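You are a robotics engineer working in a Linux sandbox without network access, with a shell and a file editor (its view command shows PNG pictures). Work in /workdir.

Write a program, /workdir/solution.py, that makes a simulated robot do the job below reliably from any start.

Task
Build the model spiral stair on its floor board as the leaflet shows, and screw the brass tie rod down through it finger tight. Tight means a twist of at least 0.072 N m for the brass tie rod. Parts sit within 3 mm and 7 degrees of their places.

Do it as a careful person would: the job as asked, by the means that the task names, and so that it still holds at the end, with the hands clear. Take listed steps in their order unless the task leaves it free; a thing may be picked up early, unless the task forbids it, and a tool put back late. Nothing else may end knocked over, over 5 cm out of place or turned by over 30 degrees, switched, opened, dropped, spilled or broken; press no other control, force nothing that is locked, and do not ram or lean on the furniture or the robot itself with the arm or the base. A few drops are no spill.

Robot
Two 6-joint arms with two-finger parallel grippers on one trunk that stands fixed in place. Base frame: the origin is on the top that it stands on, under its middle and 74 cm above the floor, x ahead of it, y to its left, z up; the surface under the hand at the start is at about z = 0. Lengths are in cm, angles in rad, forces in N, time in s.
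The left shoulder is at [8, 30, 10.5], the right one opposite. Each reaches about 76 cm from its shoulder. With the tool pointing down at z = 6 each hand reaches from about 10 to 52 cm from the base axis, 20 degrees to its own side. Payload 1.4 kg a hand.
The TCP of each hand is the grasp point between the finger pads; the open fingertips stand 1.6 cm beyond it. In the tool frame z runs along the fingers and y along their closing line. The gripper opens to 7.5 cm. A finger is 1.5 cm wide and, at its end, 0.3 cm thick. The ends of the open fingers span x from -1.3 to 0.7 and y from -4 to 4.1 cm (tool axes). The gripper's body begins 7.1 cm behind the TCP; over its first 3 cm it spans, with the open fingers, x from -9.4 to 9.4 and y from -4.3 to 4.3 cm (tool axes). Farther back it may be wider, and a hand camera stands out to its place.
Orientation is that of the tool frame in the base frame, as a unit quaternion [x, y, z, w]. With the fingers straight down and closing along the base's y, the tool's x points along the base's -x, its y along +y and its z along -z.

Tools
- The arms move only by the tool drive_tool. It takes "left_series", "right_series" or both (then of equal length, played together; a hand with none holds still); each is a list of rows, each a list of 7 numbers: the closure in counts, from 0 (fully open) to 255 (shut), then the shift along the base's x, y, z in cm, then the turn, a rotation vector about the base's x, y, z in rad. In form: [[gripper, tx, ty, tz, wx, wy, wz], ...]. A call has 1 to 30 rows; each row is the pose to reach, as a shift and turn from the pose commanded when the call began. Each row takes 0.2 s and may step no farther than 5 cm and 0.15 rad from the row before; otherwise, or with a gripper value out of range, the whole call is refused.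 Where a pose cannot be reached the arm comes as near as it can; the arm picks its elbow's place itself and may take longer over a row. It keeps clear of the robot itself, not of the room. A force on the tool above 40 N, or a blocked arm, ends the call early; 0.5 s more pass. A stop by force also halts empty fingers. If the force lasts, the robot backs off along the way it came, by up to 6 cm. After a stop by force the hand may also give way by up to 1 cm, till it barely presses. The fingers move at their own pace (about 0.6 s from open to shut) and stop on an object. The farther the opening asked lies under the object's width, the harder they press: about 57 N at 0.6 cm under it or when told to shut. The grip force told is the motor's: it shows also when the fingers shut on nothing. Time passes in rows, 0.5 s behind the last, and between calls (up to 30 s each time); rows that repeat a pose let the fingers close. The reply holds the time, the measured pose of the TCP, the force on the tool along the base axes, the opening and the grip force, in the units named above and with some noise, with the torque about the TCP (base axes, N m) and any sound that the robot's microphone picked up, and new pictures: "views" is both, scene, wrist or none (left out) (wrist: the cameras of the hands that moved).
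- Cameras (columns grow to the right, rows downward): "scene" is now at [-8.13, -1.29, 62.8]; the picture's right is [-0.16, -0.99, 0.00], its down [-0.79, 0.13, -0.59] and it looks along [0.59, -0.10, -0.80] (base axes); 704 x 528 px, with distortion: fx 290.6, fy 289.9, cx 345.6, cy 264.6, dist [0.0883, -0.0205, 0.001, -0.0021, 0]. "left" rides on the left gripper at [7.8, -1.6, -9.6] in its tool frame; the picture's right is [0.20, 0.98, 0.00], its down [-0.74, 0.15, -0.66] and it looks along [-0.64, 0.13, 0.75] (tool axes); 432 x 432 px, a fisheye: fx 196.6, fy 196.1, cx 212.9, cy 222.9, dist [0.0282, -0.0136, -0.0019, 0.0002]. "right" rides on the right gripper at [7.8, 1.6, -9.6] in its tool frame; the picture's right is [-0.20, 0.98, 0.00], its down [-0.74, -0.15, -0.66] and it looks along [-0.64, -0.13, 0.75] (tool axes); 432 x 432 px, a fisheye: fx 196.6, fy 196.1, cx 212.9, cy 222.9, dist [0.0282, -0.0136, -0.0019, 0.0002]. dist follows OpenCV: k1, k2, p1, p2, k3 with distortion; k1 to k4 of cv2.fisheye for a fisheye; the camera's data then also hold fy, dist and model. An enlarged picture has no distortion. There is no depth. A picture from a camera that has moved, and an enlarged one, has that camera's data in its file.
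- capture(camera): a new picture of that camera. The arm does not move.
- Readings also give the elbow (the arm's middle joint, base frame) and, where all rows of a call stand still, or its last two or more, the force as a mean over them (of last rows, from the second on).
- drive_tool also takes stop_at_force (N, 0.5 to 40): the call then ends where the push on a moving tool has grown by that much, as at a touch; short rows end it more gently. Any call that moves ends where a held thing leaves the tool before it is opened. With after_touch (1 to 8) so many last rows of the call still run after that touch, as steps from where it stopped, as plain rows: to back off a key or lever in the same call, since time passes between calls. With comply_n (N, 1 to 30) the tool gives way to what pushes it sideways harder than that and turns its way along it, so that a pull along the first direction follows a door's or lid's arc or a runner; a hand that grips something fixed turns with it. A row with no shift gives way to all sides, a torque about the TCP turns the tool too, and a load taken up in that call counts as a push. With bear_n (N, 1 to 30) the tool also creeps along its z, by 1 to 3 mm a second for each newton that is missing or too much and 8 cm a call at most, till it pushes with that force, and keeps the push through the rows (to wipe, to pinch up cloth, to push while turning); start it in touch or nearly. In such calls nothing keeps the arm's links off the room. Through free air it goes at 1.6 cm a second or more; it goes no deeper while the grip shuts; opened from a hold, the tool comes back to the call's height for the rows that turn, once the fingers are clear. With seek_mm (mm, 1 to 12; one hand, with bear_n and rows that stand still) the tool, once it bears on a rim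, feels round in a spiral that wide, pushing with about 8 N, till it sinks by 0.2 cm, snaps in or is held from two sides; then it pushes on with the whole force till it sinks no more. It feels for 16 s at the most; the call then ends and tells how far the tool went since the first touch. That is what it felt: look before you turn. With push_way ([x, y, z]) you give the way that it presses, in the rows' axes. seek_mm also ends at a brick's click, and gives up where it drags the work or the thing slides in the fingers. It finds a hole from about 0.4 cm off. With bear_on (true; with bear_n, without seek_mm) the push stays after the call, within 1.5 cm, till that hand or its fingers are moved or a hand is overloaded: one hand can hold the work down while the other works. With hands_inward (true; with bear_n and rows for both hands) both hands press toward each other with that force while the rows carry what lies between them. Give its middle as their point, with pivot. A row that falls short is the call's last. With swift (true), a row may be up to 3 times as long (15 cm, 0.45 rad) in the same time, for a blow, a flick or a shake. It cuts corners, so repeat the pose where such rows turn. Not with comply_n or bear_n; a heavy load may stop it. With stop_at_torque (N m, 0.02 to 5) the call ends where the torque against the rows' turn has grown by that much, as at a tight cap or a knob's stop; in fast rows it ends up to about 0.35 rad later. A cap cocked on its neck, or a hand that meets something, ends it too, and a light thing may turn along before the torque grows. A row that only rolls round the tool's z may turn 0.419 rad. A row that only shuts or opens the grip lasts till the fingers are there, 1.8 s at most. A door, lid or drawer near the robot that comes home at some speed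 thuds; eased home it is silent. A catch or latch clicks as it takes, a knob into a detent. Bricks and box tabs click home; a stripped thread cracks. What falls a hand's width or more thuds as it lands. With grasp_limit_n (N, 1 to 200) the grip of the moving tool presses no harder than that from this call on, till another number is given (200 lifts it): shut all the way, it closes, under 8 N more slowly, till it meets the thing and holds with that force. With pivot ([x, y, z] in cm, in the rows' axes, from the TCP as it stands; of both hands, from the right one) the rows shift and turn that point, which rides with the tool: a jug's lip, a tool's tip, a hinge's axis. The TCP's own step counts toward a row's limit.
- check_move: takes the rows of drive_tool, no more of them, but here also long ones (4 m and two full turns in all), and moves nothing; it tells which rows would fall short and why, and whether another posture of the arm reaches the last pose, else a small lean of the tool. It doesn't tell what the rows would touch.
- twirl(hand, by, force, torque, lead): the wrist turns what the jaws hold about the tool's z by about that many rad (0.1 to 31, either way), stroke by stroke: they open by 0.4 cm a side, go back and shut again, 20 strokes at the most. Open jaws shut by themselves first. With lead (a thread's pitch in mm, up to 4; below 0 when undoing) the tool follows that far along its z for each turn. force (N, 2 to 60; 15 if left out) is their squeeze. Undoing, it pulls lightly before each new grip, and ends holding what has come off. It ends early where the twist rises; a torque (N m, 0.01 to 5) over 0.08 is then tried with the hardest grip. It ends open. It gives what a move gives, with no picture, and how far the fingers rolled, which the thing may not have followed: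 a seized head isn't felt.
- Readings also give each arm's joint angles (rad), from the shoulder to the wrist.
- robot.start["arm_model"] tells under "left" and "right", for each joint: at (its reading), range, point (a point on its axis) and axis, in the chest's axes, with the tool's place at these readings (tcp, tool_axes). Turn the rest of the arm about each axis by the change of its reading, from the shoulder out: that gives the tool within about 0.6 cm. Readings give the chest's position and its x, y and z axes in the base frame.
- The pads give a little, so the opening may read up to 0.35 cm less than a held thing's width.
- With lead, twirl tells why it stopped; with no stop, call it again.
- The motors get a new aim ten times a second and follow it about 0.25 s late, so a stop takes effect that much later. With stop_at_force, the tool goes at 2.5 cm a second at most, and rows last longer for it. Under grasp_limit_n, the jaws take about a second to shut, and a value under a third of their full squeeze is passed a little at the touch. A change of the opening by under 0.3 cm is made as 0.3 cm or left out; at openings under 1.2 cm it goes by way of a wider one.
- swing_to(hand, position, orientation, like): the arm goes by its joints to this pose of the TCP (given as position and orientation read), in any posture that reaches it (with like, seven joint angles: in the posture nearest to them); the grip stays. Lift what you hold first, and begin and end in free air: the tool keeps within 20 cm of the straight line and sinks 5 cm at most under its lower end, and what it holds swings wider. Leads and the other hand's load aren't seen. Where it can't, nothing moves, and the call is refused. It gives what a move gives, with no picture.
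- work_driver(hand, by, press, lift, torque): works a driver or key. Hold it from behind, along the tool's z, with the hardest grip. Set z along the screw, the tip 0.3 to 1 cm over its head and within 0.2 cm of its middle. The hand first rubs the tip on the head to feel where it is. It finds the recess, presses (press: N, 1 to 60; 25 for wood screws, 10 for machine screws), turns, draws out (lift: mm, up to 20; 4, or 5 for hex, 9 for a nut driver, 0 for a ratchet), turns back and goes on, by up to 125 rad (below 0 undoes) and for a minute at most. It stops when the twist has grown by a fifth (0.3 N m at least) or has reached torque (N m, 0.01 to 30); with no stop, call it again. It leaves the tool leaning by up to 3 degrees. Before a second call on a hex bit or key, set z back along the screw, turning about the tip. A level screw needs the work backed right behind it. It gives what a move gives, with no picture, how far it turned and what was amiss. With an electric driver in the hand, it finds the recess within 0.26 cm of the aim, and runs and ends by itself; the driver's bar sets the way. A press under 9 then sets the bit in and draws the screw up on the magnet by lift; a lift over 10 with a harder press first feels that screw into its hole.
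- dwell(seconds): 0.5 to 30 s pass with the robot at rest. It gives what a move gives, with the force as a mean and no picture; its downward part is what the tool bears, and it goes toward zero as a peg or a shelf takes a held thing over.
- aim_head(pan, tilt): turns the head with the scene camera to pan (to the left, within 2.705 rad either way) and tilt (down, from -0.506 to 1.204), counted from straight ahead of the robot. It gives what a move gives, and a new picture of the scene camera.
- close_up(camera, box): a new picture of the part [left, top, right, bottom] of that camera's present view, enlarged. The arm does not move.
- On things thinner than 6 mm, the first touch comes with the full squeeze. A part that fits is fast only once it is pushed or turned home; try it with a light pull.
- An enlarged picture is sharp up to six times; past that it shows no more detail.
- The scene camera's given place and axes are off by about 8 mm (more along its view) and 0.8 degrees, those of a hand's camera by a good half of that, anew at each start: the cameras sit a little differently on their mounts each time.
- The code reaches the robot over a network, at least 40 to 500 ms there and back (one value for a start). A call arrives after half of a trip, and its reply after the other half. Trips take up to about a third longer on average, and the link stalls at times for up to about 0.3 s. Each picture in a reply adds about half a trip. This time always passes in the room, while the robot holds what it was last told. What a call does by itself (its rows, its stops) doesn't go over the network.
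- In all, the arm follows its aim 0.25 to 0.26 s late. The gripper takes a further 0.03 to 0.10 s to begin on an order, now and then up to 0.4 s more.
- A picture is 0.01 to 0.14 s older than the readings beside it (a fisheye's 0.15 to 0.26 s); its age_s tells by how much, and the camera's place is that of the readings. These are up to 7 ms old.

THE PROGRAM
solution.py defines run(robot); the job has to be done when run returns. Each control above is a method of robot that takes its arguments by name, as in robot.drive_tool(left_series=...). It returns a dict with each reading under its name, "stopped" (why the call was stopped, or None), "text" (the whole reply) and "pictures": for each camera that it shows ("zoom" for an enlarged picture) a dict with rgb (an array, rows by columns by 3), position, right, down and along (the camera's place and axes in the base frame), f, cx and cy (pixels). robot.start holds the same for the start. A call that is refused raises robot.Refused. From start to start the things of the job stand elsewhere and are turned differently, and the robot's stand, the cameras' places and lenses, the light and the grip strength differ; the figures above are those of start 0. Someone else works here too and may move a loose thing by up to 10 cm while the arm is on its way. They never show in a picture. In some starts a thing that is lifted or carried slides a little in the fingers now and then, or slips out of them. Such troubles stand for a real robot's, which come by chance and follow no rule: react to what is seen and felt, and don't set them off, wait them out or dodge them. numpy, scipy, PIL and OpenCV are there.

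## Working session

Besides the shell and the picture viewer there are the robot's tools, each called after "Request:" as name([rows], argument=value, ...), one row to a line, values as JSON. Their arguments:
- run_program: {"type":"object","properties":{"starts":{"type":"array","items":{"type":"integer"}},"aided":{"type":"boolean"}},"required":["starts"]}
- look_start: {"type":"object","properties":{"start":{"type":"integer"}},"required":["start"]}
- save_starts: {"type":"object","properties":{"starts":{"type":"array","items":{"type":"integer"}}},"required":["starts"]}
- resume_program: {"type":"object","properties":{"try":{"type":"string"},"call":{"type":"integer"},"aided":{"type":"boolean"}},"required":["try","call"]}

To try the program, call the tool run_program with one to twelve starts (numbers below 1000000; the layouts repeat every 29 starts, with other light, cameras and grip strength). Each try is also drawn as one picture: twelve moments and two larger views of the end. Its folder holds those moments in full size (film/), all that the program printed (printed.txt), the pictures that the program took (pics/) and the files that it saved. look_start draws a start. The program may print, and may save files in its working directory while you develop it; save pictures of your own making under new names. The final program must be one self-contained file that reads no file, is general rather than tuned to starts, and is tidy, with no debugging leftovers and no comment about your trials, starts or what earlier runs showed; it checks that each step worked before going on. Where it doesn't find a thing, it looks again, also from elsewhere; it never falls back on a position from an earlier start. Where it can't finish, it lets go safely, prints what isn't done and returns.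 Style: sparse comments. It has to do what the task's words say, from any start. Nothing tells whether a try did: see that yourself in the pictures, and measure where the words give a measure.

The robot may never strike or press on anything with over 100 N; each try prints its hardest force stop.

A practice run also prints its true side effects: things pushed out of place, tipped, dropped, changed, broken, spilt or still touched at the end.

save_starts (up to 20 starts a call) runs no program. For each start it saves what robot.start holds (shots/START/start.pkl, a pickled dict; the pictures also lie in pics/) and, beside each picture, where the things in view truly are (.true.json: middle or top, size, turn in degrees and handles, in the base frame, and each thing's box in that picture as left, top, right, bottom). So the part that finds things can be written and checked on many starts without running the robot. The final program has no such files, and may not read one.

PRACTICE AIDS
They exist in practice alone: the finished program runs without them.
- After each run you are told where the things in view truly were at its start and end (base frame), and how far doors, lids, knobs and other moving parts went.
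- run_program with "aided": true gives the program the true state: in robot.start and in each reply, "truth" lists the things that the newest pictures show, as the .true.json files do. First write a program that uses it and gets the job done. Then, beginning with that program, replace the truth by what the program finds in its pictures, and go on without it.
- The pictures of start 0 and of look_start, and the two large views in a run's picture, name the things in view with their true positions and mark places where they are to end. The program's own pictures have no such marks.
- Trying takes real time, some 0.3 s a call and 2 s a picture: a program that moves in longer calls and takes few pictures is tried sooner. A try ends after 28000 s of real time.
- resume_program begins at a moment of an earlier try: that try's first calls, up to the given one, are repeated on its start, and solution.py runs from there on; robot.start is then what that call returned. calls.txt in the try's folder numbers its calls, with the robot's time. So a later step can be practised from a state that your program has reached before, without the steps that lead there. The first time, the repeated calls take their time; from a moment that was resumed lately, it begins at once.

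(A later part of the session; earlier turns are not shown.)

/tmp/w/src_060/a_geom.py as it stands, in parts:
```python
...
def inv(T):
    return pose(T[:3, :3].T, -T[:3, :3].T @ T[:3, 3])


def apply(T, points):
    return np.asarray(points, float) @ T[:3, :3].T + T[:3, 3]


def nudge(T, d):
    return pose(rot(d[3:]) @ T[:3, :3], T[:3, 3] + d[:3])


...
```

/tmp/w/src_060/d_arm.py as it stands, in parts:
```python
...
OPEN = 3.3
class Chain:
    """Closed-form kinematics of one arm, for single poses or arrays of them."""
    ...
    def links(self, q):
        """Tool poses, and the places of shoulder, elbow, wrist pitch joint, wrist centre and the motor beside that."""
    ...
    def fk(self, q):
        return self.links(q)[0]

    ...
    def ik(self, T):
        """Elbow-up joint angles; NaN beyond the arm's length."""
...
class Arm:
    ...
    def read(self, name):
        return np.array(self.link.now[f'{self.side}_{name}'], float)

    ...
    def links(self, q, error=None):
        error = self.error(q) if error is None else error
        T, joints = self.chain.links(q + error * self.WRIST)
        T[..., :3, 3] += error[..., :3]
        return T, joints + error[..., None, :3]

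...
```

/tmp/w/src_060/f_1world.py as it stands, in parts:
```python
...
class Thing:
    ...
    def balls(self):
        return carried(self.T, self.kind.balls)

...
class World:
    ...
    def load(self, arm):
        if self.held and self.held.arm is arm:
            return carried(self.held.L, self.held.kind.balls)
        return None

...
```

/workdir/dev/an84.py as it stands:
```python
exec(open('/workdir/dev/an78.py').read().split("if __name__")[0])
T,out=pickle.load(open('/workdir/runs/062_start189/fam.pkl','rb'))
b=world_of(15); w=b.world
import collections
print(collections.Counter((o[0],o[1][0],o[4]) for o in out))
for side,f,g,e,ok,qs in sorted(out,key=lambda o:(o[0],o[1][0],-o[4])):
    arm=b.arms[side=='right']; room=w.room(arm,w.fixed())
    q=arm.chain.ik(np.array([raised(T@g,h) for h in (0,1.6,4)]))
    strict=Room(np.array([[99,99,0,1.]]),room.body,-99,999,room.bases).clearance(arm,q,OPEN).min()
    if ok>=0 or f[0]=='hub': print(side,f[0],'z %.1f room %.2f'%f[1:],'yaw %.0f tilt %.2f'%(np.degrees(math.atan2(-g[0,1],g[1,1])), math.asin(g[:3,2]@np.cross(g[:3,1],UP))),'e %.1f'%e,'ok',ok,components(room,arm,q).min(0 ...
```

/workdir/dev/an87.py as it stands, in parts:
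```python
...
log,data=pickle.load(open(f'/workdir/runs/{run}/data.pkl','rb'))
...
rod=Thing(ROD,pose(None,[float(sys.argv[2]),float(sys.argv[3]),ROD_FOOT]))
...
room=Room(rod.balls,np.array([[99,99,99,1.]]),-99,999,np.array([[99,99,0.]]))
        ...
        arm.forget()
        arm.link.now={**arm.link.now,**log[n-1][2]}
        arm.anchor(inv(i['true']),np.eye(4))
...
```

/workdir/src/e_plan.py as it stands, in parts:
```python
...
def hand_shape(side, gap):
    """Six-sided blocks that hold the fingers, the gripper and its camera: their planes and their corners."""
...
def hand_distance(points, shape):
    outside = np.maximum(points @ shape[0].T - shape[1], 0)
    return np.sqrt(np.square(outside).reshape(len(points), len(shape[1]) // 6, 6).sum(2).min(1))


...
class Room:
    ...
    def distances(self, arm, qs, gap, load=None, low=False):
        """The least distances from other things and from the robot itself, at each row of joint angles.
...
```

```bash
cd /workdir; python3 - <<'EOF'
s=open('dev/an87.py').read().split("print(rod.balls[:3]")[0]
s+='''
prev=np.array([r for _,_,r in log[:54] if 'left_joint angles' in r][-1]['left_joint angles'])[Chain.USED]
for row in log[54][1]['left_series']:
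    T=nudge(arm.chain.fk(prev),np.array(row[1:])); Tt=arm.links(arm.chain.ik(T))[0]; print(T[:3,3],Tt[:3,3],T[:3,0],T[:3,2], room.distances(arm,arm.chain.ik(T),OPEN)[0], hand_distance(apply(inv(Tt),rod.balls[:,:3]),hand_shape('left',OPEN)).min())
'''
open('dev/an87.py','w').write(s)
EOF
python3 dev/an87.py 063_start192 25.4 49.1 | tail -20
```

```text
65 anchor 62 min 4.0 row 0 20 [38.51 55.85 13.29] F [0.1, -0.7, -1.4]
[13.54 44.51  9.83] [ 9.25 88.85  5.97] [ 0.01 -0.97  0.22] [ 0.05 -0.22 -0.97] [4.] 36.490038600114
[15.13 45.79 10.26] [10.73 90.    6.8 ] [ 0.04 -0.98  0.22] [ 0.08 -0.21 -0.97] [4.] 36.727423777089996
[17.62 47.57 10.91] [13.02 91.56  7.98] [ 0.08 -0.98  0.21] [ 0.12 -0.2  -0.97] [4.] 37.010982841396114
[20.23 49.18 11.54] [15.42 92.92  9.07] [ 0.11 -0.97  0.21] [ 0.17 -0.19 -0.97] [4.] 37.15681209914686
[22.94 50.61 12.15] [17.89 94.05 10.08] [ 0.14 -0.97  0.21] [ 0.21 -0.18 -0.96] [4.] 37.168501920502834
[25.74 51.85 12.75] [20.45 94.97 11.01] [ 0.17 -0.96  0.23] [ 0.26 -0.18 -0.95] [4.] 37.21753441273024
[28.62 52.88 13.35] [23.08 95.65 11.85] [ 0.2  -0.95  0.25] [ 0.3  -0.18 -0.94] [4.] 37.07172797410068
[31.58 53.71 13.93] [25.76 96.1  12.62] [ 0.22 -0.94  0.27] [ 0.34 -0.19 -0.92] [4.] 36.82768045797465
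[33.57 54.13 14.31] [27.58 96.26 13.08] [ 0.23 -0.93  0.29] [ 0.37 -0.19 -0.91] [4.] 36.618963950326126
[34.58 54.3  14.49] [28.5 96.3 13.3] [ 0.24 -0.92  0.31] [ 0.39 -0.2  -0.9 ] [4.] 36.50295196273696
[34.82 54.62 13.96] [28.64 96.65 12.61] [ 0.27 -0.91  0.3 ] [ 0.37 -0.19 -0.91] [4.] 35.966282490695505
[35.79 54.91 13.31] [29.3  96.89 11.64] [ 0.32 -0.89  0.32] [ 0.36 -0.19 -0.91] [4.] 35.28204548393308
[37.24 55.32 12.28] [30.28 97.17 10.14] [ 0.4  -0.85  0.34] [ 0.35 -0.2  -0.92] [4.] 34.24868547872924
[38.68 55.69 11.17] [31.24 97.35  8.59] [ 0.48 -0.8   0.36] [ 0.33 -0.21 -0.92] [4.] 33.263723755616006
[39.63 55.91 10.4 ] [31.86 97.4   7.53] [ 0.53 -0.77  0.36] [ 0.33 -0.21 -0.92] [4.] 32.668095651971626
[40.1  56.02 10.  ] [32.17 97.41  6.99] [ 0.55 -0.75  0.37] [ 0.32 -0.21 -0.92] [4.] 32.396590221980404
[40.1  56.02 10.  ] [32.17 97.41  6.99] [ 0.55 -0.75  0.37] [ 0.32 -0.21 -0.92] [4.] 32.396590221980404
[40.1  56.02 10.  ] [32.17 97.41  6.99] [ 0.55 -0.75  0.37] [ 0.32 -0.21 -0.92] [4.] 32.396590221980404
[39.48 55.74 10.24] [31.52 97.21  7.05] [ 0.55 -0.74  0.38] [ 0.32 -0.23 -0.92] [4.] 32.88955762231987
```

```bash
cd /workdir; sed -i "s/arm.link.now={\*\*arm.link.now,\*\*log\[n-1\]\[2\]}/arm.link.now={**arm.link.now,**[r for _,_,r in log[:n] if 'left_joint angles' in r][-1]}/" dev/an87.py; python3 dev/an87.py 063_start192 25.4 49.1 | tail -40; grep -n "063_start192" -r /workdir/runs/063_start192/printed.txt; cat /workdir/runs/063_start192/printed.txt
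```

```text
[(29, 'seek_stair', [-3.4, 5.0, -3.7, 2.8, 2.9, 1.5]), (32, 'glance', [-3.9, 0.4, -0.9, 2.1, 3.9, 1.2]), (42, 'glance', [-0.9, -16.8, 5.9, -4.4, 1.5, 0.7]), (46, 'pick', [-2.0, -16.1, 4.1, -5.0, 1.2, 0.9]), (62, 'glance', [8.8, -20.6, -2.9, -3.6, 3.3, 1.2])]
7 anchor 29 min 4.0 row 0 20 [40.67 29.01 12.64] F [-1.7, -0.4, -2.0]
28 anchor 29 min 2.31 row 2 18 [27.78 49.44 22.95] F [-0.6, -0.8, -0.6]
31 anchor 32 min 4.0 row 0 14 [30.22 16.1  11.75] F [-0.4, 0.6, -0.2]
34 anchor 32 min 4.0 row 0 30 [47.01 21.22 13.65] F [1.4, 0.1, 3.0]
35 anchor 42 min 4.0 row 0 12 [18.67 45.96 20.29] F [-0.4, 0.3, 0.7]
38 anchor 42 min 4.0 row 0 18 [ 8.13 51.42 17.03] F [0.9, 0.2, -0.6]
41 anchor 42 min 4.0 row 0 15 [21.82 52.74 24.07] F [-0.1, -0.7, -0.2]
44 anchor 46 min 4.0 row 0 5 [11.75 42.79  8.84] F [0.4, 0.2, -1.3]
47 anchor 46 min 4.0 row 0 8 [11.74 42.42  7.22] F [0.0, 0.0, -0.7]
48 anchor 46 min 4.0 row 0 4 [11.86 43.16  5.57] F [-0.1, 0.6, -0.3]
49 anchor 46 min 4.0 row 0 2 [11.94 42.86  5.82] F [0.0, 0.1, 0.6]
50 anchor 46 min 4.0 row 0 2 [11.94 42.94  5.91] F [0.1, -0.5, 0.2]
51 anchor 46 min 4.0 row 0 8 [12.06 43.18  6.91] F [0.0, -1.3, -1.2]
55 anchor 62 min -0.32 row 3 19 [20.23 49.18 11.54] F [-0.5, -1.6, -0.5]
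58 anchor 62 min 4.0 row 0 7 [39.21 55.66  9.56] F [-1.7, -2.7, -0.3]
59 anchor 62 min 4.0 row 0 9 [39.13 55.32  6.86] F [-0.4, 0.0, -0.7]
60 anchor 62 min 4.0 row 0 2 [39.05 55.65  6.58] F [0.0, 0.6, -0.8]
61 anchor 62 min 4.0 row 0 7 [39.28 55.8   8.23] F [2.7, 2.6, 0.3]
63 anchor 62 min 4.0 row 0 8 [39.41 55.71 10.29] F [0.6, 1.6, 0.7]
65 anchor 62 min 2.53 row 10 20 [28.21 53.94 21.17] F [0.1, -0.7, -1.4]
[13.54 44.51  9.83] [14.9  42.01 10.22] [ 0.01 -0.97  0.22] [ 0.05 -0.22 -0.97] [4.] 5.682302651710327
[15.13 45.79 10.26] [16.44 43.3  10.61] [ 0.04 -0.98  0.22] [ 0.08 -0.21 -0.97] [4.] 4.3482404282823275
[17.62 47.57 10.91] [18.87 45.1  11.18] [ 0.08 -0.98  0.21] [ 0.12 -0.2  -0.97] [1.85] 2.1644856715249303
[20.23 49.18 11.54] [21.42 46.75 11.73] [ 0.11 -0.97  0.21] [ 0.17 -0.19 -0.97] [-0.32] 0.0
[22.94 50.61 12.15] [24.07 48.22 12.27] [ 0.14 -0.97  0.21] [ 0.21 -0.18 -0.96] [-0.32] 0.0
[25.74 51.85 12.75] [26.82 49.5  12.8 ] [ 0.17 -0.96  0.23] [ 0.26 -0.18 -0.95] [-0.32] 0.0
[28.62 52.88 13.35] [29.66 50.59 13.31] [ 0.2  -0.95  0.25] [ 0.3  -0.18 -0.94] [-0.05] 0.2674065644721992
[31.58 53.71 13.93] [32.57 51.48 13.81] [ 0.22 -0.94  0.27] [ 0.34 -0.19 -0.92] [1.51] 1.8265101682250138
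[33.57 54.13 14.31] [34.55 51.95 14.14] [ 0.23 -0.93  0.29] [ 0.37 -0.19 -0.91] [3.17] 3.489303531985978
[34.58 54.3  14.49] [35.54 52.14 14.3 ] [ 0.24 -0.92  0.31] [ 0.39 -0.2  -0.9 ] [4.] 4.328875777686892
[34.82 54.62 13.96] [35.77 52.46 13.76] [ 0.27 -0.91  0.3 ] [ 0.37 -0.19 -0.91] [4.] 4.594126240744386
[35.79 54.91 13.31] [36.72 52.77 13.09] [ 0.32 -0.89  0.32] [ 0.36 -0.19 -0.91] [4.] 5.420681632823533
[37.24 55.32 12.28] [38.14 53.21 12.03] [ 0.4  -0.85  0.34] [ 0.35 -0.2  -0.92] [4.] 6.729793011411016
[38.68 55.69 11.17] [39.55 53.61 10.89] [ 0.48 -0.8   0.36] [ 0.33 -0.21 -0.92] [4.] 7.956678161894558
[39.63 55.91 10.4 ] [40.48 53.85 10.09] [ 0.53 -0.77  0.36] [ 0.33 -0.21 -0.92] [4.] 8.744157759178801
[40.1  56.02 10.  ] [40.94 53.97  9.68] [ 0.55 -0.75  0.37] [ 0.32 -0.21 -0.92] [4.] 9.130623284146033
[40.1  56.02 10.  ] [40.94 53.97  9.68] [ 0.55 -0.75  0.37] [ 0.32 -0.21 -0.92] [4.] 9.130623284146033
[40.1  56.02 10.  ] [40.94 53.97  9.68] [ 0.55 -0.75  0.37] [ 0.32 -0.21 -0.92] [4.] 9.130623284146033
[39.48 55.74 10.24] [40.34 53.68  9.95] [ 0.55 -0.74  0.38] [ 0.32 -0.23 -0.92] [4.] 8.570115671772214
None
real 224 cpu 51 stack 0 tight False twist False 0 []
```

```bash
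cd /workdir; python3 dev/an84.py 2>&1 | cut -c1-170 | head -150; cat src/x_exp27.py; grep check runs/063_start189/log.txt | cut -c1-200 | head -3; python3 - <<'EOF'
import pickle
log,data=pickle.load(open('/workdir/runs/063_start189/data.pkl','rb'))
for k in (40,184):
    print(log[k][0],log[k][2]['text'])
EOF
```

```text
Counter({('left', 'tight', 1.4): 43, ('left', 'hub', -1): 29, ('right', 'hub', -1): 13, ('left', 'tight', -1): 12, ('right', 'tight', -1): 12, ('left', 'hub', 0.7): 5, ('
left hub z 2.0 room 0.00 yaw 12 tilt 0.14 e 11.8 ok 1.4 [-1.12  7.02  1.9 ] strict -1.12
left hub z 2.0 room 0.00 yaw 12 tilt 0.28 e 12.5 ok 1.4 [-1.07  7.78  1.83] strict -1.07
left hub z 2.0 room 0.00 yaw 24 tilt 0.28 e 12.0 ok 1.4 [-1.18  5.53  1.37] strict -1.18
left hub z 2.0 room 0.00 yaw 24 tilt 0.42 e 13.0 ok 1.4 [-1.15  6.28  1.29] strict -1.15
left hub z 1.9 room 0.00 yaw 144 tilt -0.28 e 5.8 ok 0.7 [0.43 6.34 4.61] strict 0.43
left hub z 2.1 room 0.00 yaw 120 tilt -0.14 e 4.4 ok 0.7 [1.08 2.8  1.43] strict 1.08
left hub z 2.1 room 0.00 yaw 132 tilt -0.14 e 4.1 ok 0.7 [0.77 4.36 3.25] strict 0.77
left hub z 1.9 room 0.00 yaw 144 tilt -0.14 e 5.3 ok 0.7 [0.39 5.74 3.75] strict 0.39
left hub z 2.2 room 0.00 yaw 132 tilt -0.00 e 4.0 ok 0.7 [0.73 3.66 2.87] strict 0.73
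left hub z 1.9 room 0.00 yaw 156 tilt -0.28 e 7.8 ok 0 [0.07 7.46 3.8 ] strict 0.07
left hub z 2.0 room 0.00 yaw 144 tilt -0.00 e 6.6 ok 0 [0.23 5.42 2.82] strict 0.23
left hub z 2.2 room 0.00 yaw 132 tilt 0.14 e 5.7 ok 0 [0.4  3.27 2.25] strict 0.40
left hub z 1.9 room 0.00 yaw 180 tilt -0.42 e 10.0 ok -1 [-0.47  9.32  2.83] strict -0.47
left hub z 1.9 room 0.00 yaw -168 tilt -0.42 e 11.0 ok -1 [-0.89  9.9   2.22] strict -0.89
left hub z 1.9 room 0.00 yaw -156 tilt -0.42 e 12.4 ok -1 [-1.18 10.37  1.42] strict -1.18
left hub z 1.9 room 0.00 yaw 168 tilt -0.28 e 8.5 ok -1 [-0.25  8.53  3.08] strict -0.25
left hub z 1.9 room 0.00 yaw 180 tilt -0.28 e 9.8 ok -1 [-0.69  9.52  2.46] strict -0.69
left hub z 1.9 room 0.00 yaw -168 tilt -0.28 e 11.2 ok -1 [-1.04 10.41  2.11] strict -1.04
left hub z 2.1 room 0.00 yaw 96 tilt -0.14 e 10.4 ok -1 [-0.9  -0.31 -1.41] strict -1.41
left hub z 2.1 room 0.00 yaw 108 tilt -0.14 e 8.2 ok -1 [-0.12  1.11 -0.3 ] strict -0.30
left hub z 1.9 room 0.00 yaw 156 tilt -0.14 e 7.4 ok -1 [-0.01  7.22  3.04] strict -0.01
left hub z 1.9 room 0.00 yaw 168 tilt -0.14 e 8.7 ok -1 [-0.5   8.62  2.56] strict -0.50
left hub z 1.9 room 0.00 yaw 180 tilt -0.14 e 10.3 ok -1 [-0.92  9.91  2.21] strict -0.92
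left hub z 1.9 room 0.00 yaw -168 tilt -0.14 e 11.6 ok -1 [-1.15 11.07  1.97] strict -1.15
left hub z 2.2 room 0.00 yaw 120 tilt -0.00 e 7.2 ok -1 [0.73 1.82 1.11] strict 0.73
left hub z 2.0 room 0.00 yaw 156 tilt -0.00 e 7.8 ok -1 [-0.32  7.22  2.33] strict -0.32
left hub z 2.0 room 0.00 yaw 168 tilt -0.00 e 9.5 ok -1 [-0.8   8.9   2.11] strict -0.80
left hub z 2.0 room 0.00 yaw 180 tilt -0.00 e 11.3 ok -1 [-1.12 10.45  2.08] strict -1.12
left hub z 2.0 room 0.00 yaw -168 tilt -0.00 e 11.7 ok -1 [-1.16 11.83  1.85] strict -1.16
left hub z 2.2 room 0.00 yaw 120 tilt 0.14 e 7.8 ok -1 [0.6  1.06 0.67] strict 0.60
left hub z 2.0 room 0.00 yaw 144 tilt 0.14 e 7.1 ok -1 [-0.13  5.36  1.71] strict -0.13
left hub z 2.0 room 0.00 yaw 156 tilt 0.14 e 8.8 ok -1 [-0.69  7.42  1.59] strict -0.69
left hub z 2.0 room 0.00 yaw 168 tilt 0.14 e 11.0 ok -1 [-1.12  9.34  1.81] strict -1.12
left hub z 2.0 room 0.00 yaw -168 tilt 0.14 e 11.9 ok -1 [-1.15 12.64  1.8 ] strict -1.15
left hub z 2.0 room 0.00 yaw -156 tilt 0.14 e 12.6 ok -1 [-1.14 13.99  1.22] strict -1.14
left hub z 2.2 room 0.00 yaw 120 tilt 0.28 e 8.7 ok -1 [0.24 0.75 0.38] strict 0.24
left hub z 2.2 room 0.00 yaw 132 tilt 0.28 e 6.6 ok -1 [0.01 3.22 0.86] strict 0.01
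left hub z 2.0 room 0.00 yaw 144 tilt 0.28 e 8.1 ok -1 [-0.54  5.57  0.67] strict -0.54
left hub z 2.0 room 0.00 yaw 156 tilt 0.28 e 10.6 ok -1 [-1.09  7.81  1.06] strict -1.09
left hub z 2.0 room 0.00 yaw -168 tilt 0.28 e 12.6 ok -1 [-1.13 13.48  1.88] strict -1.13
left hub z 2.2 room 0.00 yaw 120 tilt 0.42 e 10.6 ok -1 [-0.15  0.93  0.05] strict -0.15
left rail z 6.2 room 0.00 yaw 90 tilt 0.16 e 9.0 ok 1.4 [0.69 2.54 1.32] strict 0.52
left roomy z 5.0 room 1.07 yaw 102 tilt 0.07 e 10.3 ok 1.4 [2.04 5.05 3.64] strict -1.10
left roomy z 5.0 room 1.24 yaw 96 tilt 0.21 e 6.9 ok 1.4 [1.61 3.22 2.03] strict 1.45
left tight z 2.2 room 0.17 yaw -0 tilt -0.49 e 2.5 ok 1.4 [1.79 6.54 3.87] strict 1.79
left tight z 2.2 room 0.19 yaw 6 tilt -0.49 e 2.6 ok 1.4 [1.93 6.12 3.26] strict 1.93
left tight z 2.2 room 0.23 yaw 12 tilt -0.49 e 2.7 ok 1.4 [2.06 5.7  2.62] strict 2.06
left tight z 2.2 room 0.19 yaw 18 tilt -0.49 e 2.8 ok 1.4 [2.2  5.11 2.05] strict 2.05
left tight z 2.2 room 0.22 yaw 24 tilt -0.49 e 3.0 ok 1.4 [2.33 4.57 1.58] strict 1.58
left tight z 2.2 room 0.26 yaw 30 tilt -0.49 e 3.2 ok 1.4 [2.47 4.12 1.24] strict 1.24
left tight z 2.2 room 0.31 yaw 36 tilt -0.49 e 3.4 ok 1.4 [2.58 3.76 1.06] strict 1.06
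left tight z 2.2 room 0.22 yaw 156 tilt -0.49 e 6.7 ok 1.4 [ 0.17 10.98  3.7 ] strict 0.17
left tight z 2.2 room 0.19 yaw 162 tilt -0.49 e 7.4 ok 1.4 [-0.21 11.22  3.34] strict -0.21
left tight z 2.2 room 0.17 yaw 168 tilt -0.49 e 8.6 ok 1.4 [-0.63 11.45  3.03] strict -0.63
left tight z 2.2 room 0.17 yaw 174 tilt -0.49 e 10.6 ok 1.4 [-1.09 11.65  2.67] strict -1.09
left tight z 2.2 room 0.26 yaw -30 tilt -0.49 e 2.7 ok 1.4 [1.24 8.09 3.26] strict 1.24
left tight z 2.2 room 0.21 yaw -24 tilt -0.49 e 2.6 ok 1.4 [1.31 7.78 3.59] strict 1.31
left tight z 2.2 room 0.18 yaw -18 tilt -0.49 e 2.5 ok 1.4 [1.41 7.47 4.02] strict 1.41
left tight z 2.2 room 0.17 yaw -12 tilt -0.49 e 2.5 ok 1.4 [1.53 7.19 4.41] strict 1.53
left tight z 2.2 room 0.17 yaw -6 tilt -0.49 e 2.5 ok 1.4 [1.66 6.92 4.37] strict 1.66
left tight z 2.2 room 0.18 yaw -0 tilt -0.35 e 2.3 ok 1.4 [1.73 6.14 4.23] strict 1.73
left tight z 2.2 room 0.20 yaw 6 tilt -0.35 e 2.2 ok 1.4 [1.89 5.58 3.58] strict 1.89
left tight z 2.2 room 0.23 yaw 12 tilt -0.35 e 2.2 ok 1.4 [2.04 4.98 2.84] strict 2.04
left tight z 2.2 room 0.26 yaw 18 tilt -0.35 e 2.2 ok 1.4 [2.2  4.43 2.11] strict 2.11
left tight z 2.2 room 0.26 yaw 24 tilt -0.35 e 2.2 ok 1.4 [2.36 3.73 1.44] strict 1.44
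left tight z 2.2 room 0.28 yaw 30 tilt -0.35 e 2.3 ok 1.4 [2.39 3.06 0.88] strict 0.88
left tight z 2.2 room 0.17 yaw 168 tilt -0.35 e 7.8 ok 1.4 [-0.43 11.94  2.93] strict -0.43
left tight z 2.2 room 0.17 yaw 174 tilt -0.35 e 9.0 ok 1.4 [-0.79 12.29  2.55] strict -0.79
left tight z 2.2 room 0.17 yaw -12 tilt -0.35 e 2.5 ok 1.4 [1.46 7.07 3.95] strict 1.46
left tight z 2.2 room 0.17 yaw -6 tilt -0.35 e 2.4 ok 1.4 [1.59 6.59 4.28] strict 1.59
left tight z 3.5 room 0.17 yaw -0 tilt -0.63 e 4.1 ok 1.4 [2.09 7.79 3.38] strict 2.09
left tight z 3.5 room 0.17 yaw 6 tilt -0.63 e 4.8 ok 1.4 [2.19 7.39 2.98] strict 2.19
left tight z 3.5 room 0.20 yaw 162 tilt -0.63 e 7.8 ok 1.4 [ 0.1  11.66  3.52] strict 0.10
left tight z 3.5 room 0.18 yaw 168 tilt -0.63 e 8.4 ok 1.4 [-0.3  11.72  3.12] strict -0.30
left tight z 3.5 room 0.18 yaw 174 tilt -0.63 e 9.5 ok 1.4 [-0.72 11.76  2.75] strict -0.72
left tight z 3.5 room 0.17 yaw 180 tilt -0.63 e 11.4 ok 1.4 [-1.14 11.78  2.26] strict -1.14
left tight z 3.5 room 0.23 yaw -24 tilt -0.63 e 3.0 ok 1.4 [1.71 8.46 3.89] strict 1.71
left tight z 3.5 room 0.20 yaw -18 tilt -0.63 e 3.1 ok 1.4 [1.8  8.37 4.42] strict 1.80
left tight z 3.5 room 0.18 yaw -12 tilt -0.63 e 3.4 ok 1.4 [1.9  8.29 4.22] strict 1.90
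left tight z 3.5 room 0.18 yaw -6 tilt -0.63 e 3.7 ok 1.4 [2.   8.03 3.78] strict 2.00
left tight z 3.5 room 0.17 yaw -0 tilt -0.49 e 3.0 ok 1.4 [1.99 7.27 3.97] strict 1.99
left tight z 3.5 room 0.17 yaw 6 tilt -0.49 e 3.1 ok 1.4 [2.09 6.87 3.38] strict 2.09
left tight z 3.5 room 0.16 yaw 12 tilt -0.49 e 3.4 ok 1.4 [2.19 6.28 2.76] strict 2.19
left tight z 3.5 room 0.17 yaw 18 tilt -0.49 e 3.7 ok 1.4 [2.29 5.71 2.2 ] strict 2.20
left tight z 3.5 room 0.20 yaw 24 tilt -0.49 e 4.0 ok 1.4 [2.38 5.21 1.74] strict 1.74
left tight z 3.5 room 0.18 yaw 168 tilt -0.49 e 7.3 ok 1.4 [ 0.03 12.1   3.03] strict 0.03
left tight z 3.5 room 0.18 yaw -6 tilt -0.49 e 2.9 ok 1.4 [1.89 7.7  4.47] strict 1.89
right hub z 1.9 room 0.00 yaw 144 tilt -0.42 e 5.9 ok -1 [ 0.46  3.66 20.91] strict 0.46
right hub z 1.9 room 0.00 yaw 156 tilt -0.42 e 8.1 ok -1 [ 0.13  4.57 19.34] strict 0.13
right hub z 1.9 room 0.00 yaw 144 tilt -0.28 e 6.6 ok -1 [ 0.43  2.88 19.76] strict 0.43
right hub z 1.9 room 0.00 yaw 156 tilt -0.28 e 9.6 ok -1 [ 0.07  4.03 19.11] strict 0.07
right hub z 1.9 room 0.00 yaw 144 tilt -0.14 e 7.6 ok -1 [ 0.39  2.28 18.36] strict 0.39
right hub z 2.2 room 0.00 yaw -108 tilt 0.56 e 12.0 ok -1 [-0.32 19.65 22.57] strict -1.10
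right hub z 2.2 room 0.00 yaw -96 tilt 0.56 e 8.7 ok -1 [ 0.52 20.21 22.4 ] strict -0.23
right hub z 2.2 room 0.00 yaw -84 tilt 0.56 e 5.6 ok -1 [ 0.8  20.47 22.17] strict 0.56
right hub z 2.2 room 0.00 yaw -72 tilt 0.56 e 5.1 ok -1 [ 0.87 20.42 22.5 ] strict 0.87
right hub z 2.2 room 0.00 yaw -60 tilt 0.56 e 5.5 ok -1 [ 0.73 20.08 22.24] strict 0.73
right hub z 2.2 room 0.00 yaw -48 tilt 0.56 e 7.6 ok -1 [ 0.4  19.43 21.35] strict 0.40
right hub z 1.9 room 0.00 yaw -36 tilt 0.56 e 8.8 ok -1 [-0.06 18.49 20.5 ] strict -0.06
right hub z 1.9 room 0.00 yaw -24 tilt 0.56 e 11.8 ok -1 [-0.41 17.28 19.22] strict -0.41
def run(robot):
    def action(b):
        w = b.world
        b.wake(); b.survey()
        part = min(w.parts, key=lambda p: np.linalg.norm(p.T[:2, 3] - [8, 17.3]))
        DBG.say('part', show(part.T))
        fam = [(T, 'rail' if by_rail(T) else 'hub', T[2, 3], 0) for T in GRASPS[TREAD].poses]
        for z in (2.2, 3.5, 5.0):
            for tilt in np.linspace(-0.77, 0.77, 12):
                for yaw in np.radians(np.arange(0, 360, 6)):
                    R = tool_axes(yaw, tilt); T = pose(R, polar(6, 0, z) - R @ [-0.3, 0, 0.95])
                    if apply(T, FINGERTIPS)[:, 2].min() < 0.1 or finger_room(T, TREAD.skin, 0.7, [0]) < 0.08: continue
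                    room = finger_room(T, TREAD.skin)
                    if room > 0.15: fam.append((T, 'roomy' if room > 0.7 else 'tight', z, room))
        G = np.array([f[0] for f in fam]); out = []
        for arm in b.arms:
            b.acquaint(arm)
            e = lift_effort(arm, w.room(arm, w.things(part)), part.T, G)
            for g in np.argsort(e)[:12]:
                try:
                    b.move(arm, raised(part.T, 10) @ G[g]); w.glance(arm, part.T[:2, 3], target=part); break
                except Barred: pass
            arm.barred = []
            DBG.say('errors', arm.side, arm.errors, show(part.T))
            e = lift_effort(arm, w.room(arm, w.things(part)), part.T, G)
            DBG.level = 0
            for g in np.nonzero(np.isfinite(e))[0]:
                qs = arm.solve(np.array([raised(part.T, h) @ G[g] for h in (12, hover(G[g]), 0)]))
                if np.isnan(qs).any(): qs = qs[1:]
                ok = -1
                for play in (0, 0.7, 1.4):
                    try: arm.check(qs, play); ok = play
                    except Barred: break
                out.append((arm.side, fam[g][1:], G[g], e[g], ok, qs))
            DBG.level = 2; arm.barred = []
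            b.park(arm)
        pickle.dump((part.T, out), open('fam.pkl', 'wb'))
    guarded(robot, action)
[41 49s] check 18 left hand would fall short: row 7, 8, 9, 10, 11, 12, 13, 14, 15, 16, 17, 18 (row 7: the arm would meet the robot's body; short by 0.9 cm and 0.0 rad; no clear p
[41 49s] BARRED check:907 < go:1779 < move:1790 < pick:2020 < step:2238 < advance:2744 < proceed:2781
[146 294s] check 18 right hand would fall short: row 6, 7, 8, 9, 10, 11, 12, 13, 14, 15, 16, 17, 18 (row 6: the arm would meet the robot's body; short by 0.4 cm and 0.0 rad; no cle
check_move left hand would fall short: row 7, 8, 9, 10, 11, 12, 13, 14, 15, 16, 17, 18 (row 7: the arm would meet the robot's body; short by 0.9 cm and 0.0 rad; no clear posture reaches the last pose from here)
check_move left hand would fall short: row 11, 12, 13, 14, 15, 16, 17, 18, 19, 20, 21, 22 (row 11: the arm would meet the robot's body; short by 0.8 cm and 0.0 rad; no clear posture reaches the last pose from here)
```

```bash
cd /workdir; for s in 40 37 45 113; do echo == $s; grep -E "SETBACK|BARRED|CHOSE|SEATED|restage|check|route|set down|gripped|part moved|glance innov" runs/063_start$s/log.txt | cut -c1-260 | tail -32; done
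```

```text
== 40
[27 22s] restage tread [ 15.06 -25.44   0.   -35.91   0.     0.  ] 7.732 [  26.18  -32.97    0.   -147.33    0.      0.  ]
[27 22s] CHOSE right tread [ 15.06 -25.44   0.   -35.91   0.     0.  ] grasp yaw 90.0 tilt 0.16 [ 6.   -0.47  6.22] [  26.18  -32.97    0.   -147.33    0.      0.  ]
[27 22s] route right 1 [[33.0, -10.0, 13.0]]
[31 63s] route right 1 [[20.0, -29.0, 10.0]]
[34 67s] glance innovation [ 3.29 -1.62  1.98 -0.13 -0.46  0.59] 2 2
[42 77s] gripped 0.32 32.3 [ 0.42 -0.56 -0.54 -0.85  0.74 -0.18]
[45 79s] set down [0. 0. 1.] [ 26.18 -32.97   0.  ] 0
[45 79s] route right 2 [[22.0, -34.0, 12.0], [21.0, -36.0, 10.0]]
[46 79s] check 22 right hand would fall short: row 3, 4 (row 3: the arm would meet the robot's body; short by 0.5 cm and 0.14 rad; another posture of the arm reaches the last pos
[46 79s] BARRED check:907 < go:1779 < move:1790 < set_down:2222 < advance:2762 < proceed:2781
[46 79s] set down [0. 0. 1.] [ 26.18 -32.97   0.  ] 1
[46 79s] route right 2 [[22.0, -34.0, 12.0], [21.0, -36.0, 10.0]]
[47 79s] check 22 right hand would fall short: row 3, 4 (row 3: the arm would meet the robot's body; short by 0.5 cm and 0.14 rad; another posture of the arm reaches the last pos
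[47 79s] BARRED check:907 < go:1779 < move:1790 < set_down:2222 < advance:2762 < proceed:2781
[47 79s] set down [0. 0. 1.] [ 15.06 -25.44   0.  ] 2
[47 79s] route right 1 [[20.0, -29.0, 10.0]]
[56 90s] glance innovation [ 3.98  1.01  0.02  0.52 -0.16  1.06] 2 2
[56 90s] route right 1 [[22.0, -56.0, 26.0]]
[59 96s] restage tread [ 15.06 -25.44   0.   -35.91   0.     0.  ] 7.679 [  22.05  -45.17    0.   -163.96    0.      0.  ]
[59 96s] CHOSE right tread [ 15.06 -25.44   0.   -35.91   0.     0.  ] grasp yaw 90.0 tilt 0.16 [ 6.   -0.47  6.22] [  22.05  -45.17    0.   -163.96    0.      0.  ]
[59 96s] route right 1 [[20.0, -29.0, 10.0]]
[62 132s] glance innovation [-0.53  0.05  0.59  0.28 -0.44 -0.17] 2 2
[70 142s] gripped 0.32 33.0 [-0.64 -0.52 -0.58 -0.63  0.39 -0.42]
[73 144s] set down [0. 0. 1.] [ 22.05 -45.17   0.  ] 0
[73 144s] route right 2 [[16.0, -38.0, 13.0], [16.0, -46.0, 10.0]]
[82 160s] glance innovation [ 1.27 -2.68  3.25 -0.49 -0.49  0.46] 2 2
[82 160s] BARRED choose:2933 < step:2236 < advance:2744 < proceed:2781
[82 160s] route right 1 [[22.0, -56.0, 26.0]]
== 37
[27 21s] restage tread [ 13.86 -23.84   0.   -34.2    0.     0.  ] 8.414 [  29.12  -45.68    0.   -163.92    0.      0.  ]
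[27 21s] CHOSE right tread [ 13.86 -23.84   0.   -34.2    0.     0.  ] grasp yaw 95.73 tilt 0.0 [ 6.04 -0.4   6.29] [  29.12  -45.68    0.   -163.92    0.      0.  ]
[27 21s] route right 1 [[28.0, -7.0, 12.0]]
[30 60s] route right 1 [[19.0, -28.0, 10.0]]
[33 64s] glance innovation [ 5.83 -2.03 -0.92 -0.55 -0.47  0.12] 2 2
[40 71s] gripped 0.32 29.0 [-0.3  -0.13  0.75 -0.4   0.26  0.09]
[43 73s] set down [0. 0. 1.] [ 29.12 -45.68   0.  ] 0
[43 73s] route right 2 [[21.0, -36.0, 13.0], [23.0, -47.0, 10.0]]
[53 89s] glance innovation [ 2.11 -2.14  1.68  0.06 -0.85  0.41] 2 2
[53 89s] BARRED choose:2933 < step:2236 < advance:2744 < proceed:2781
[53 89s] route right 1 [[23.0, -53.0, 25.0]]
== 45
[28 23s] route left 1 [[30.0, 32.0, 25.0]]
[32 34s] route left 1 [[18.0, 45.0, 24.0]]
[35 39s] glance innovation [ 1.75 -1.67 -0.99 -0.12 -0.14 -0.46] 3 1
[36 39s] route left 1 [[22.0, 53.0, 26.0]]
[39 43s] restage tread [11.91 21.28  0.   18.6   0.    0.  ] 8.956 [ 21.1   13.09   0.   130.31   0.     0.  ]
[39 43s] CHOSE left tread [11.91 21.28  0.   18.6   0.    0.  ] grasp yaw -90.0 tilt 0.16 [6.   0.32 6.35] [ 21.1   13.09   0.   130.31   0.     0.  ]
[39 43s] route left 1 [[17.0, 23.0, 10.0]]
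[42 80s] glance innovation [ 6.13  0.67 -1.88  0.04 -1.23 -0.41] 2 2
[51 92s] gripped 0.31 29.2 [-0.72  0.26  0.44  0.13  0.57  0.03]
[54 94s] set down [0. 0. 1.] [21.1  13.09  0.  ] 0
[54 94s] route left 2 [[19.0, 21.0, 14.0], [17.0, 17.0, 10.0]]
[63 110s] glance innovation [ 3.88 -1.31  0.3   0.41 -0.86 -0.39] 5 5
[63 110s] BARRED choose:2933 < step:2236 < advance:2744 < proceed:2781
[63 110s] route left 1 [[22.0, 53.0, 26.0]]
== 113
[25 25s] route left 1 [[30.0, 16.0, 12.0]]
[29 37s] route left 1 [[27.0, 39.0, 18.0]]
[32 43s] glance innovation [ 3.98 -5.86 -0.51  0.39 -0.35 -0.3 ] 5 3
[32 43s] route left 1 [[22.0, 54.0, 26.0]]
[35 48s] restage tread [15.6  34.07  0.   99.    0.    0.  ] 10.03 [ 12.65   4.47   0.   -79.52   0.     0.  ]
[35 48s] CHOSE left tread [15.6  34.07  0.   99.    0.    0.  ] grasp yaw -101.459 tilt 0.16 [6.09 0.47 6.22] [ 12.65   4.47   0.   -79.52   0.     0.  ]
[35 48s] route left 1 [[14.0, 40.0, 10.0]]
[38 82s] glance innovation [-1.95  2.   -1.55  0.31 -0.1  -0.04] 3 3
[48 97s] gripped 0.32 29.8 [-0.58  0.72 -0.58  0.84  0.64  0.1 ]
[51 99s] set down [0. 0. 1.] [12.65  4.47  0.  ] 0
[51 99s] route left 2 [[13.0, 35.0, 14.0], [14.0, -1.0, 10.0]]
[61 119s] glance innovation [13.76  2.26  0.26  0.14 -1.1   0.33] 3 3
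[61 119s] part moved [ 12.65   4.47   0.   -79.52   0.     0.  ] [ 13.97   4.75   0.   -78.56   0.     0.  ]
[61 119s] BARRED choose:2933 < step:2236 < advance:2744 < proceed:2781
[62 122s] route left 1 [[22.0, 54.0, 26.0]]
```

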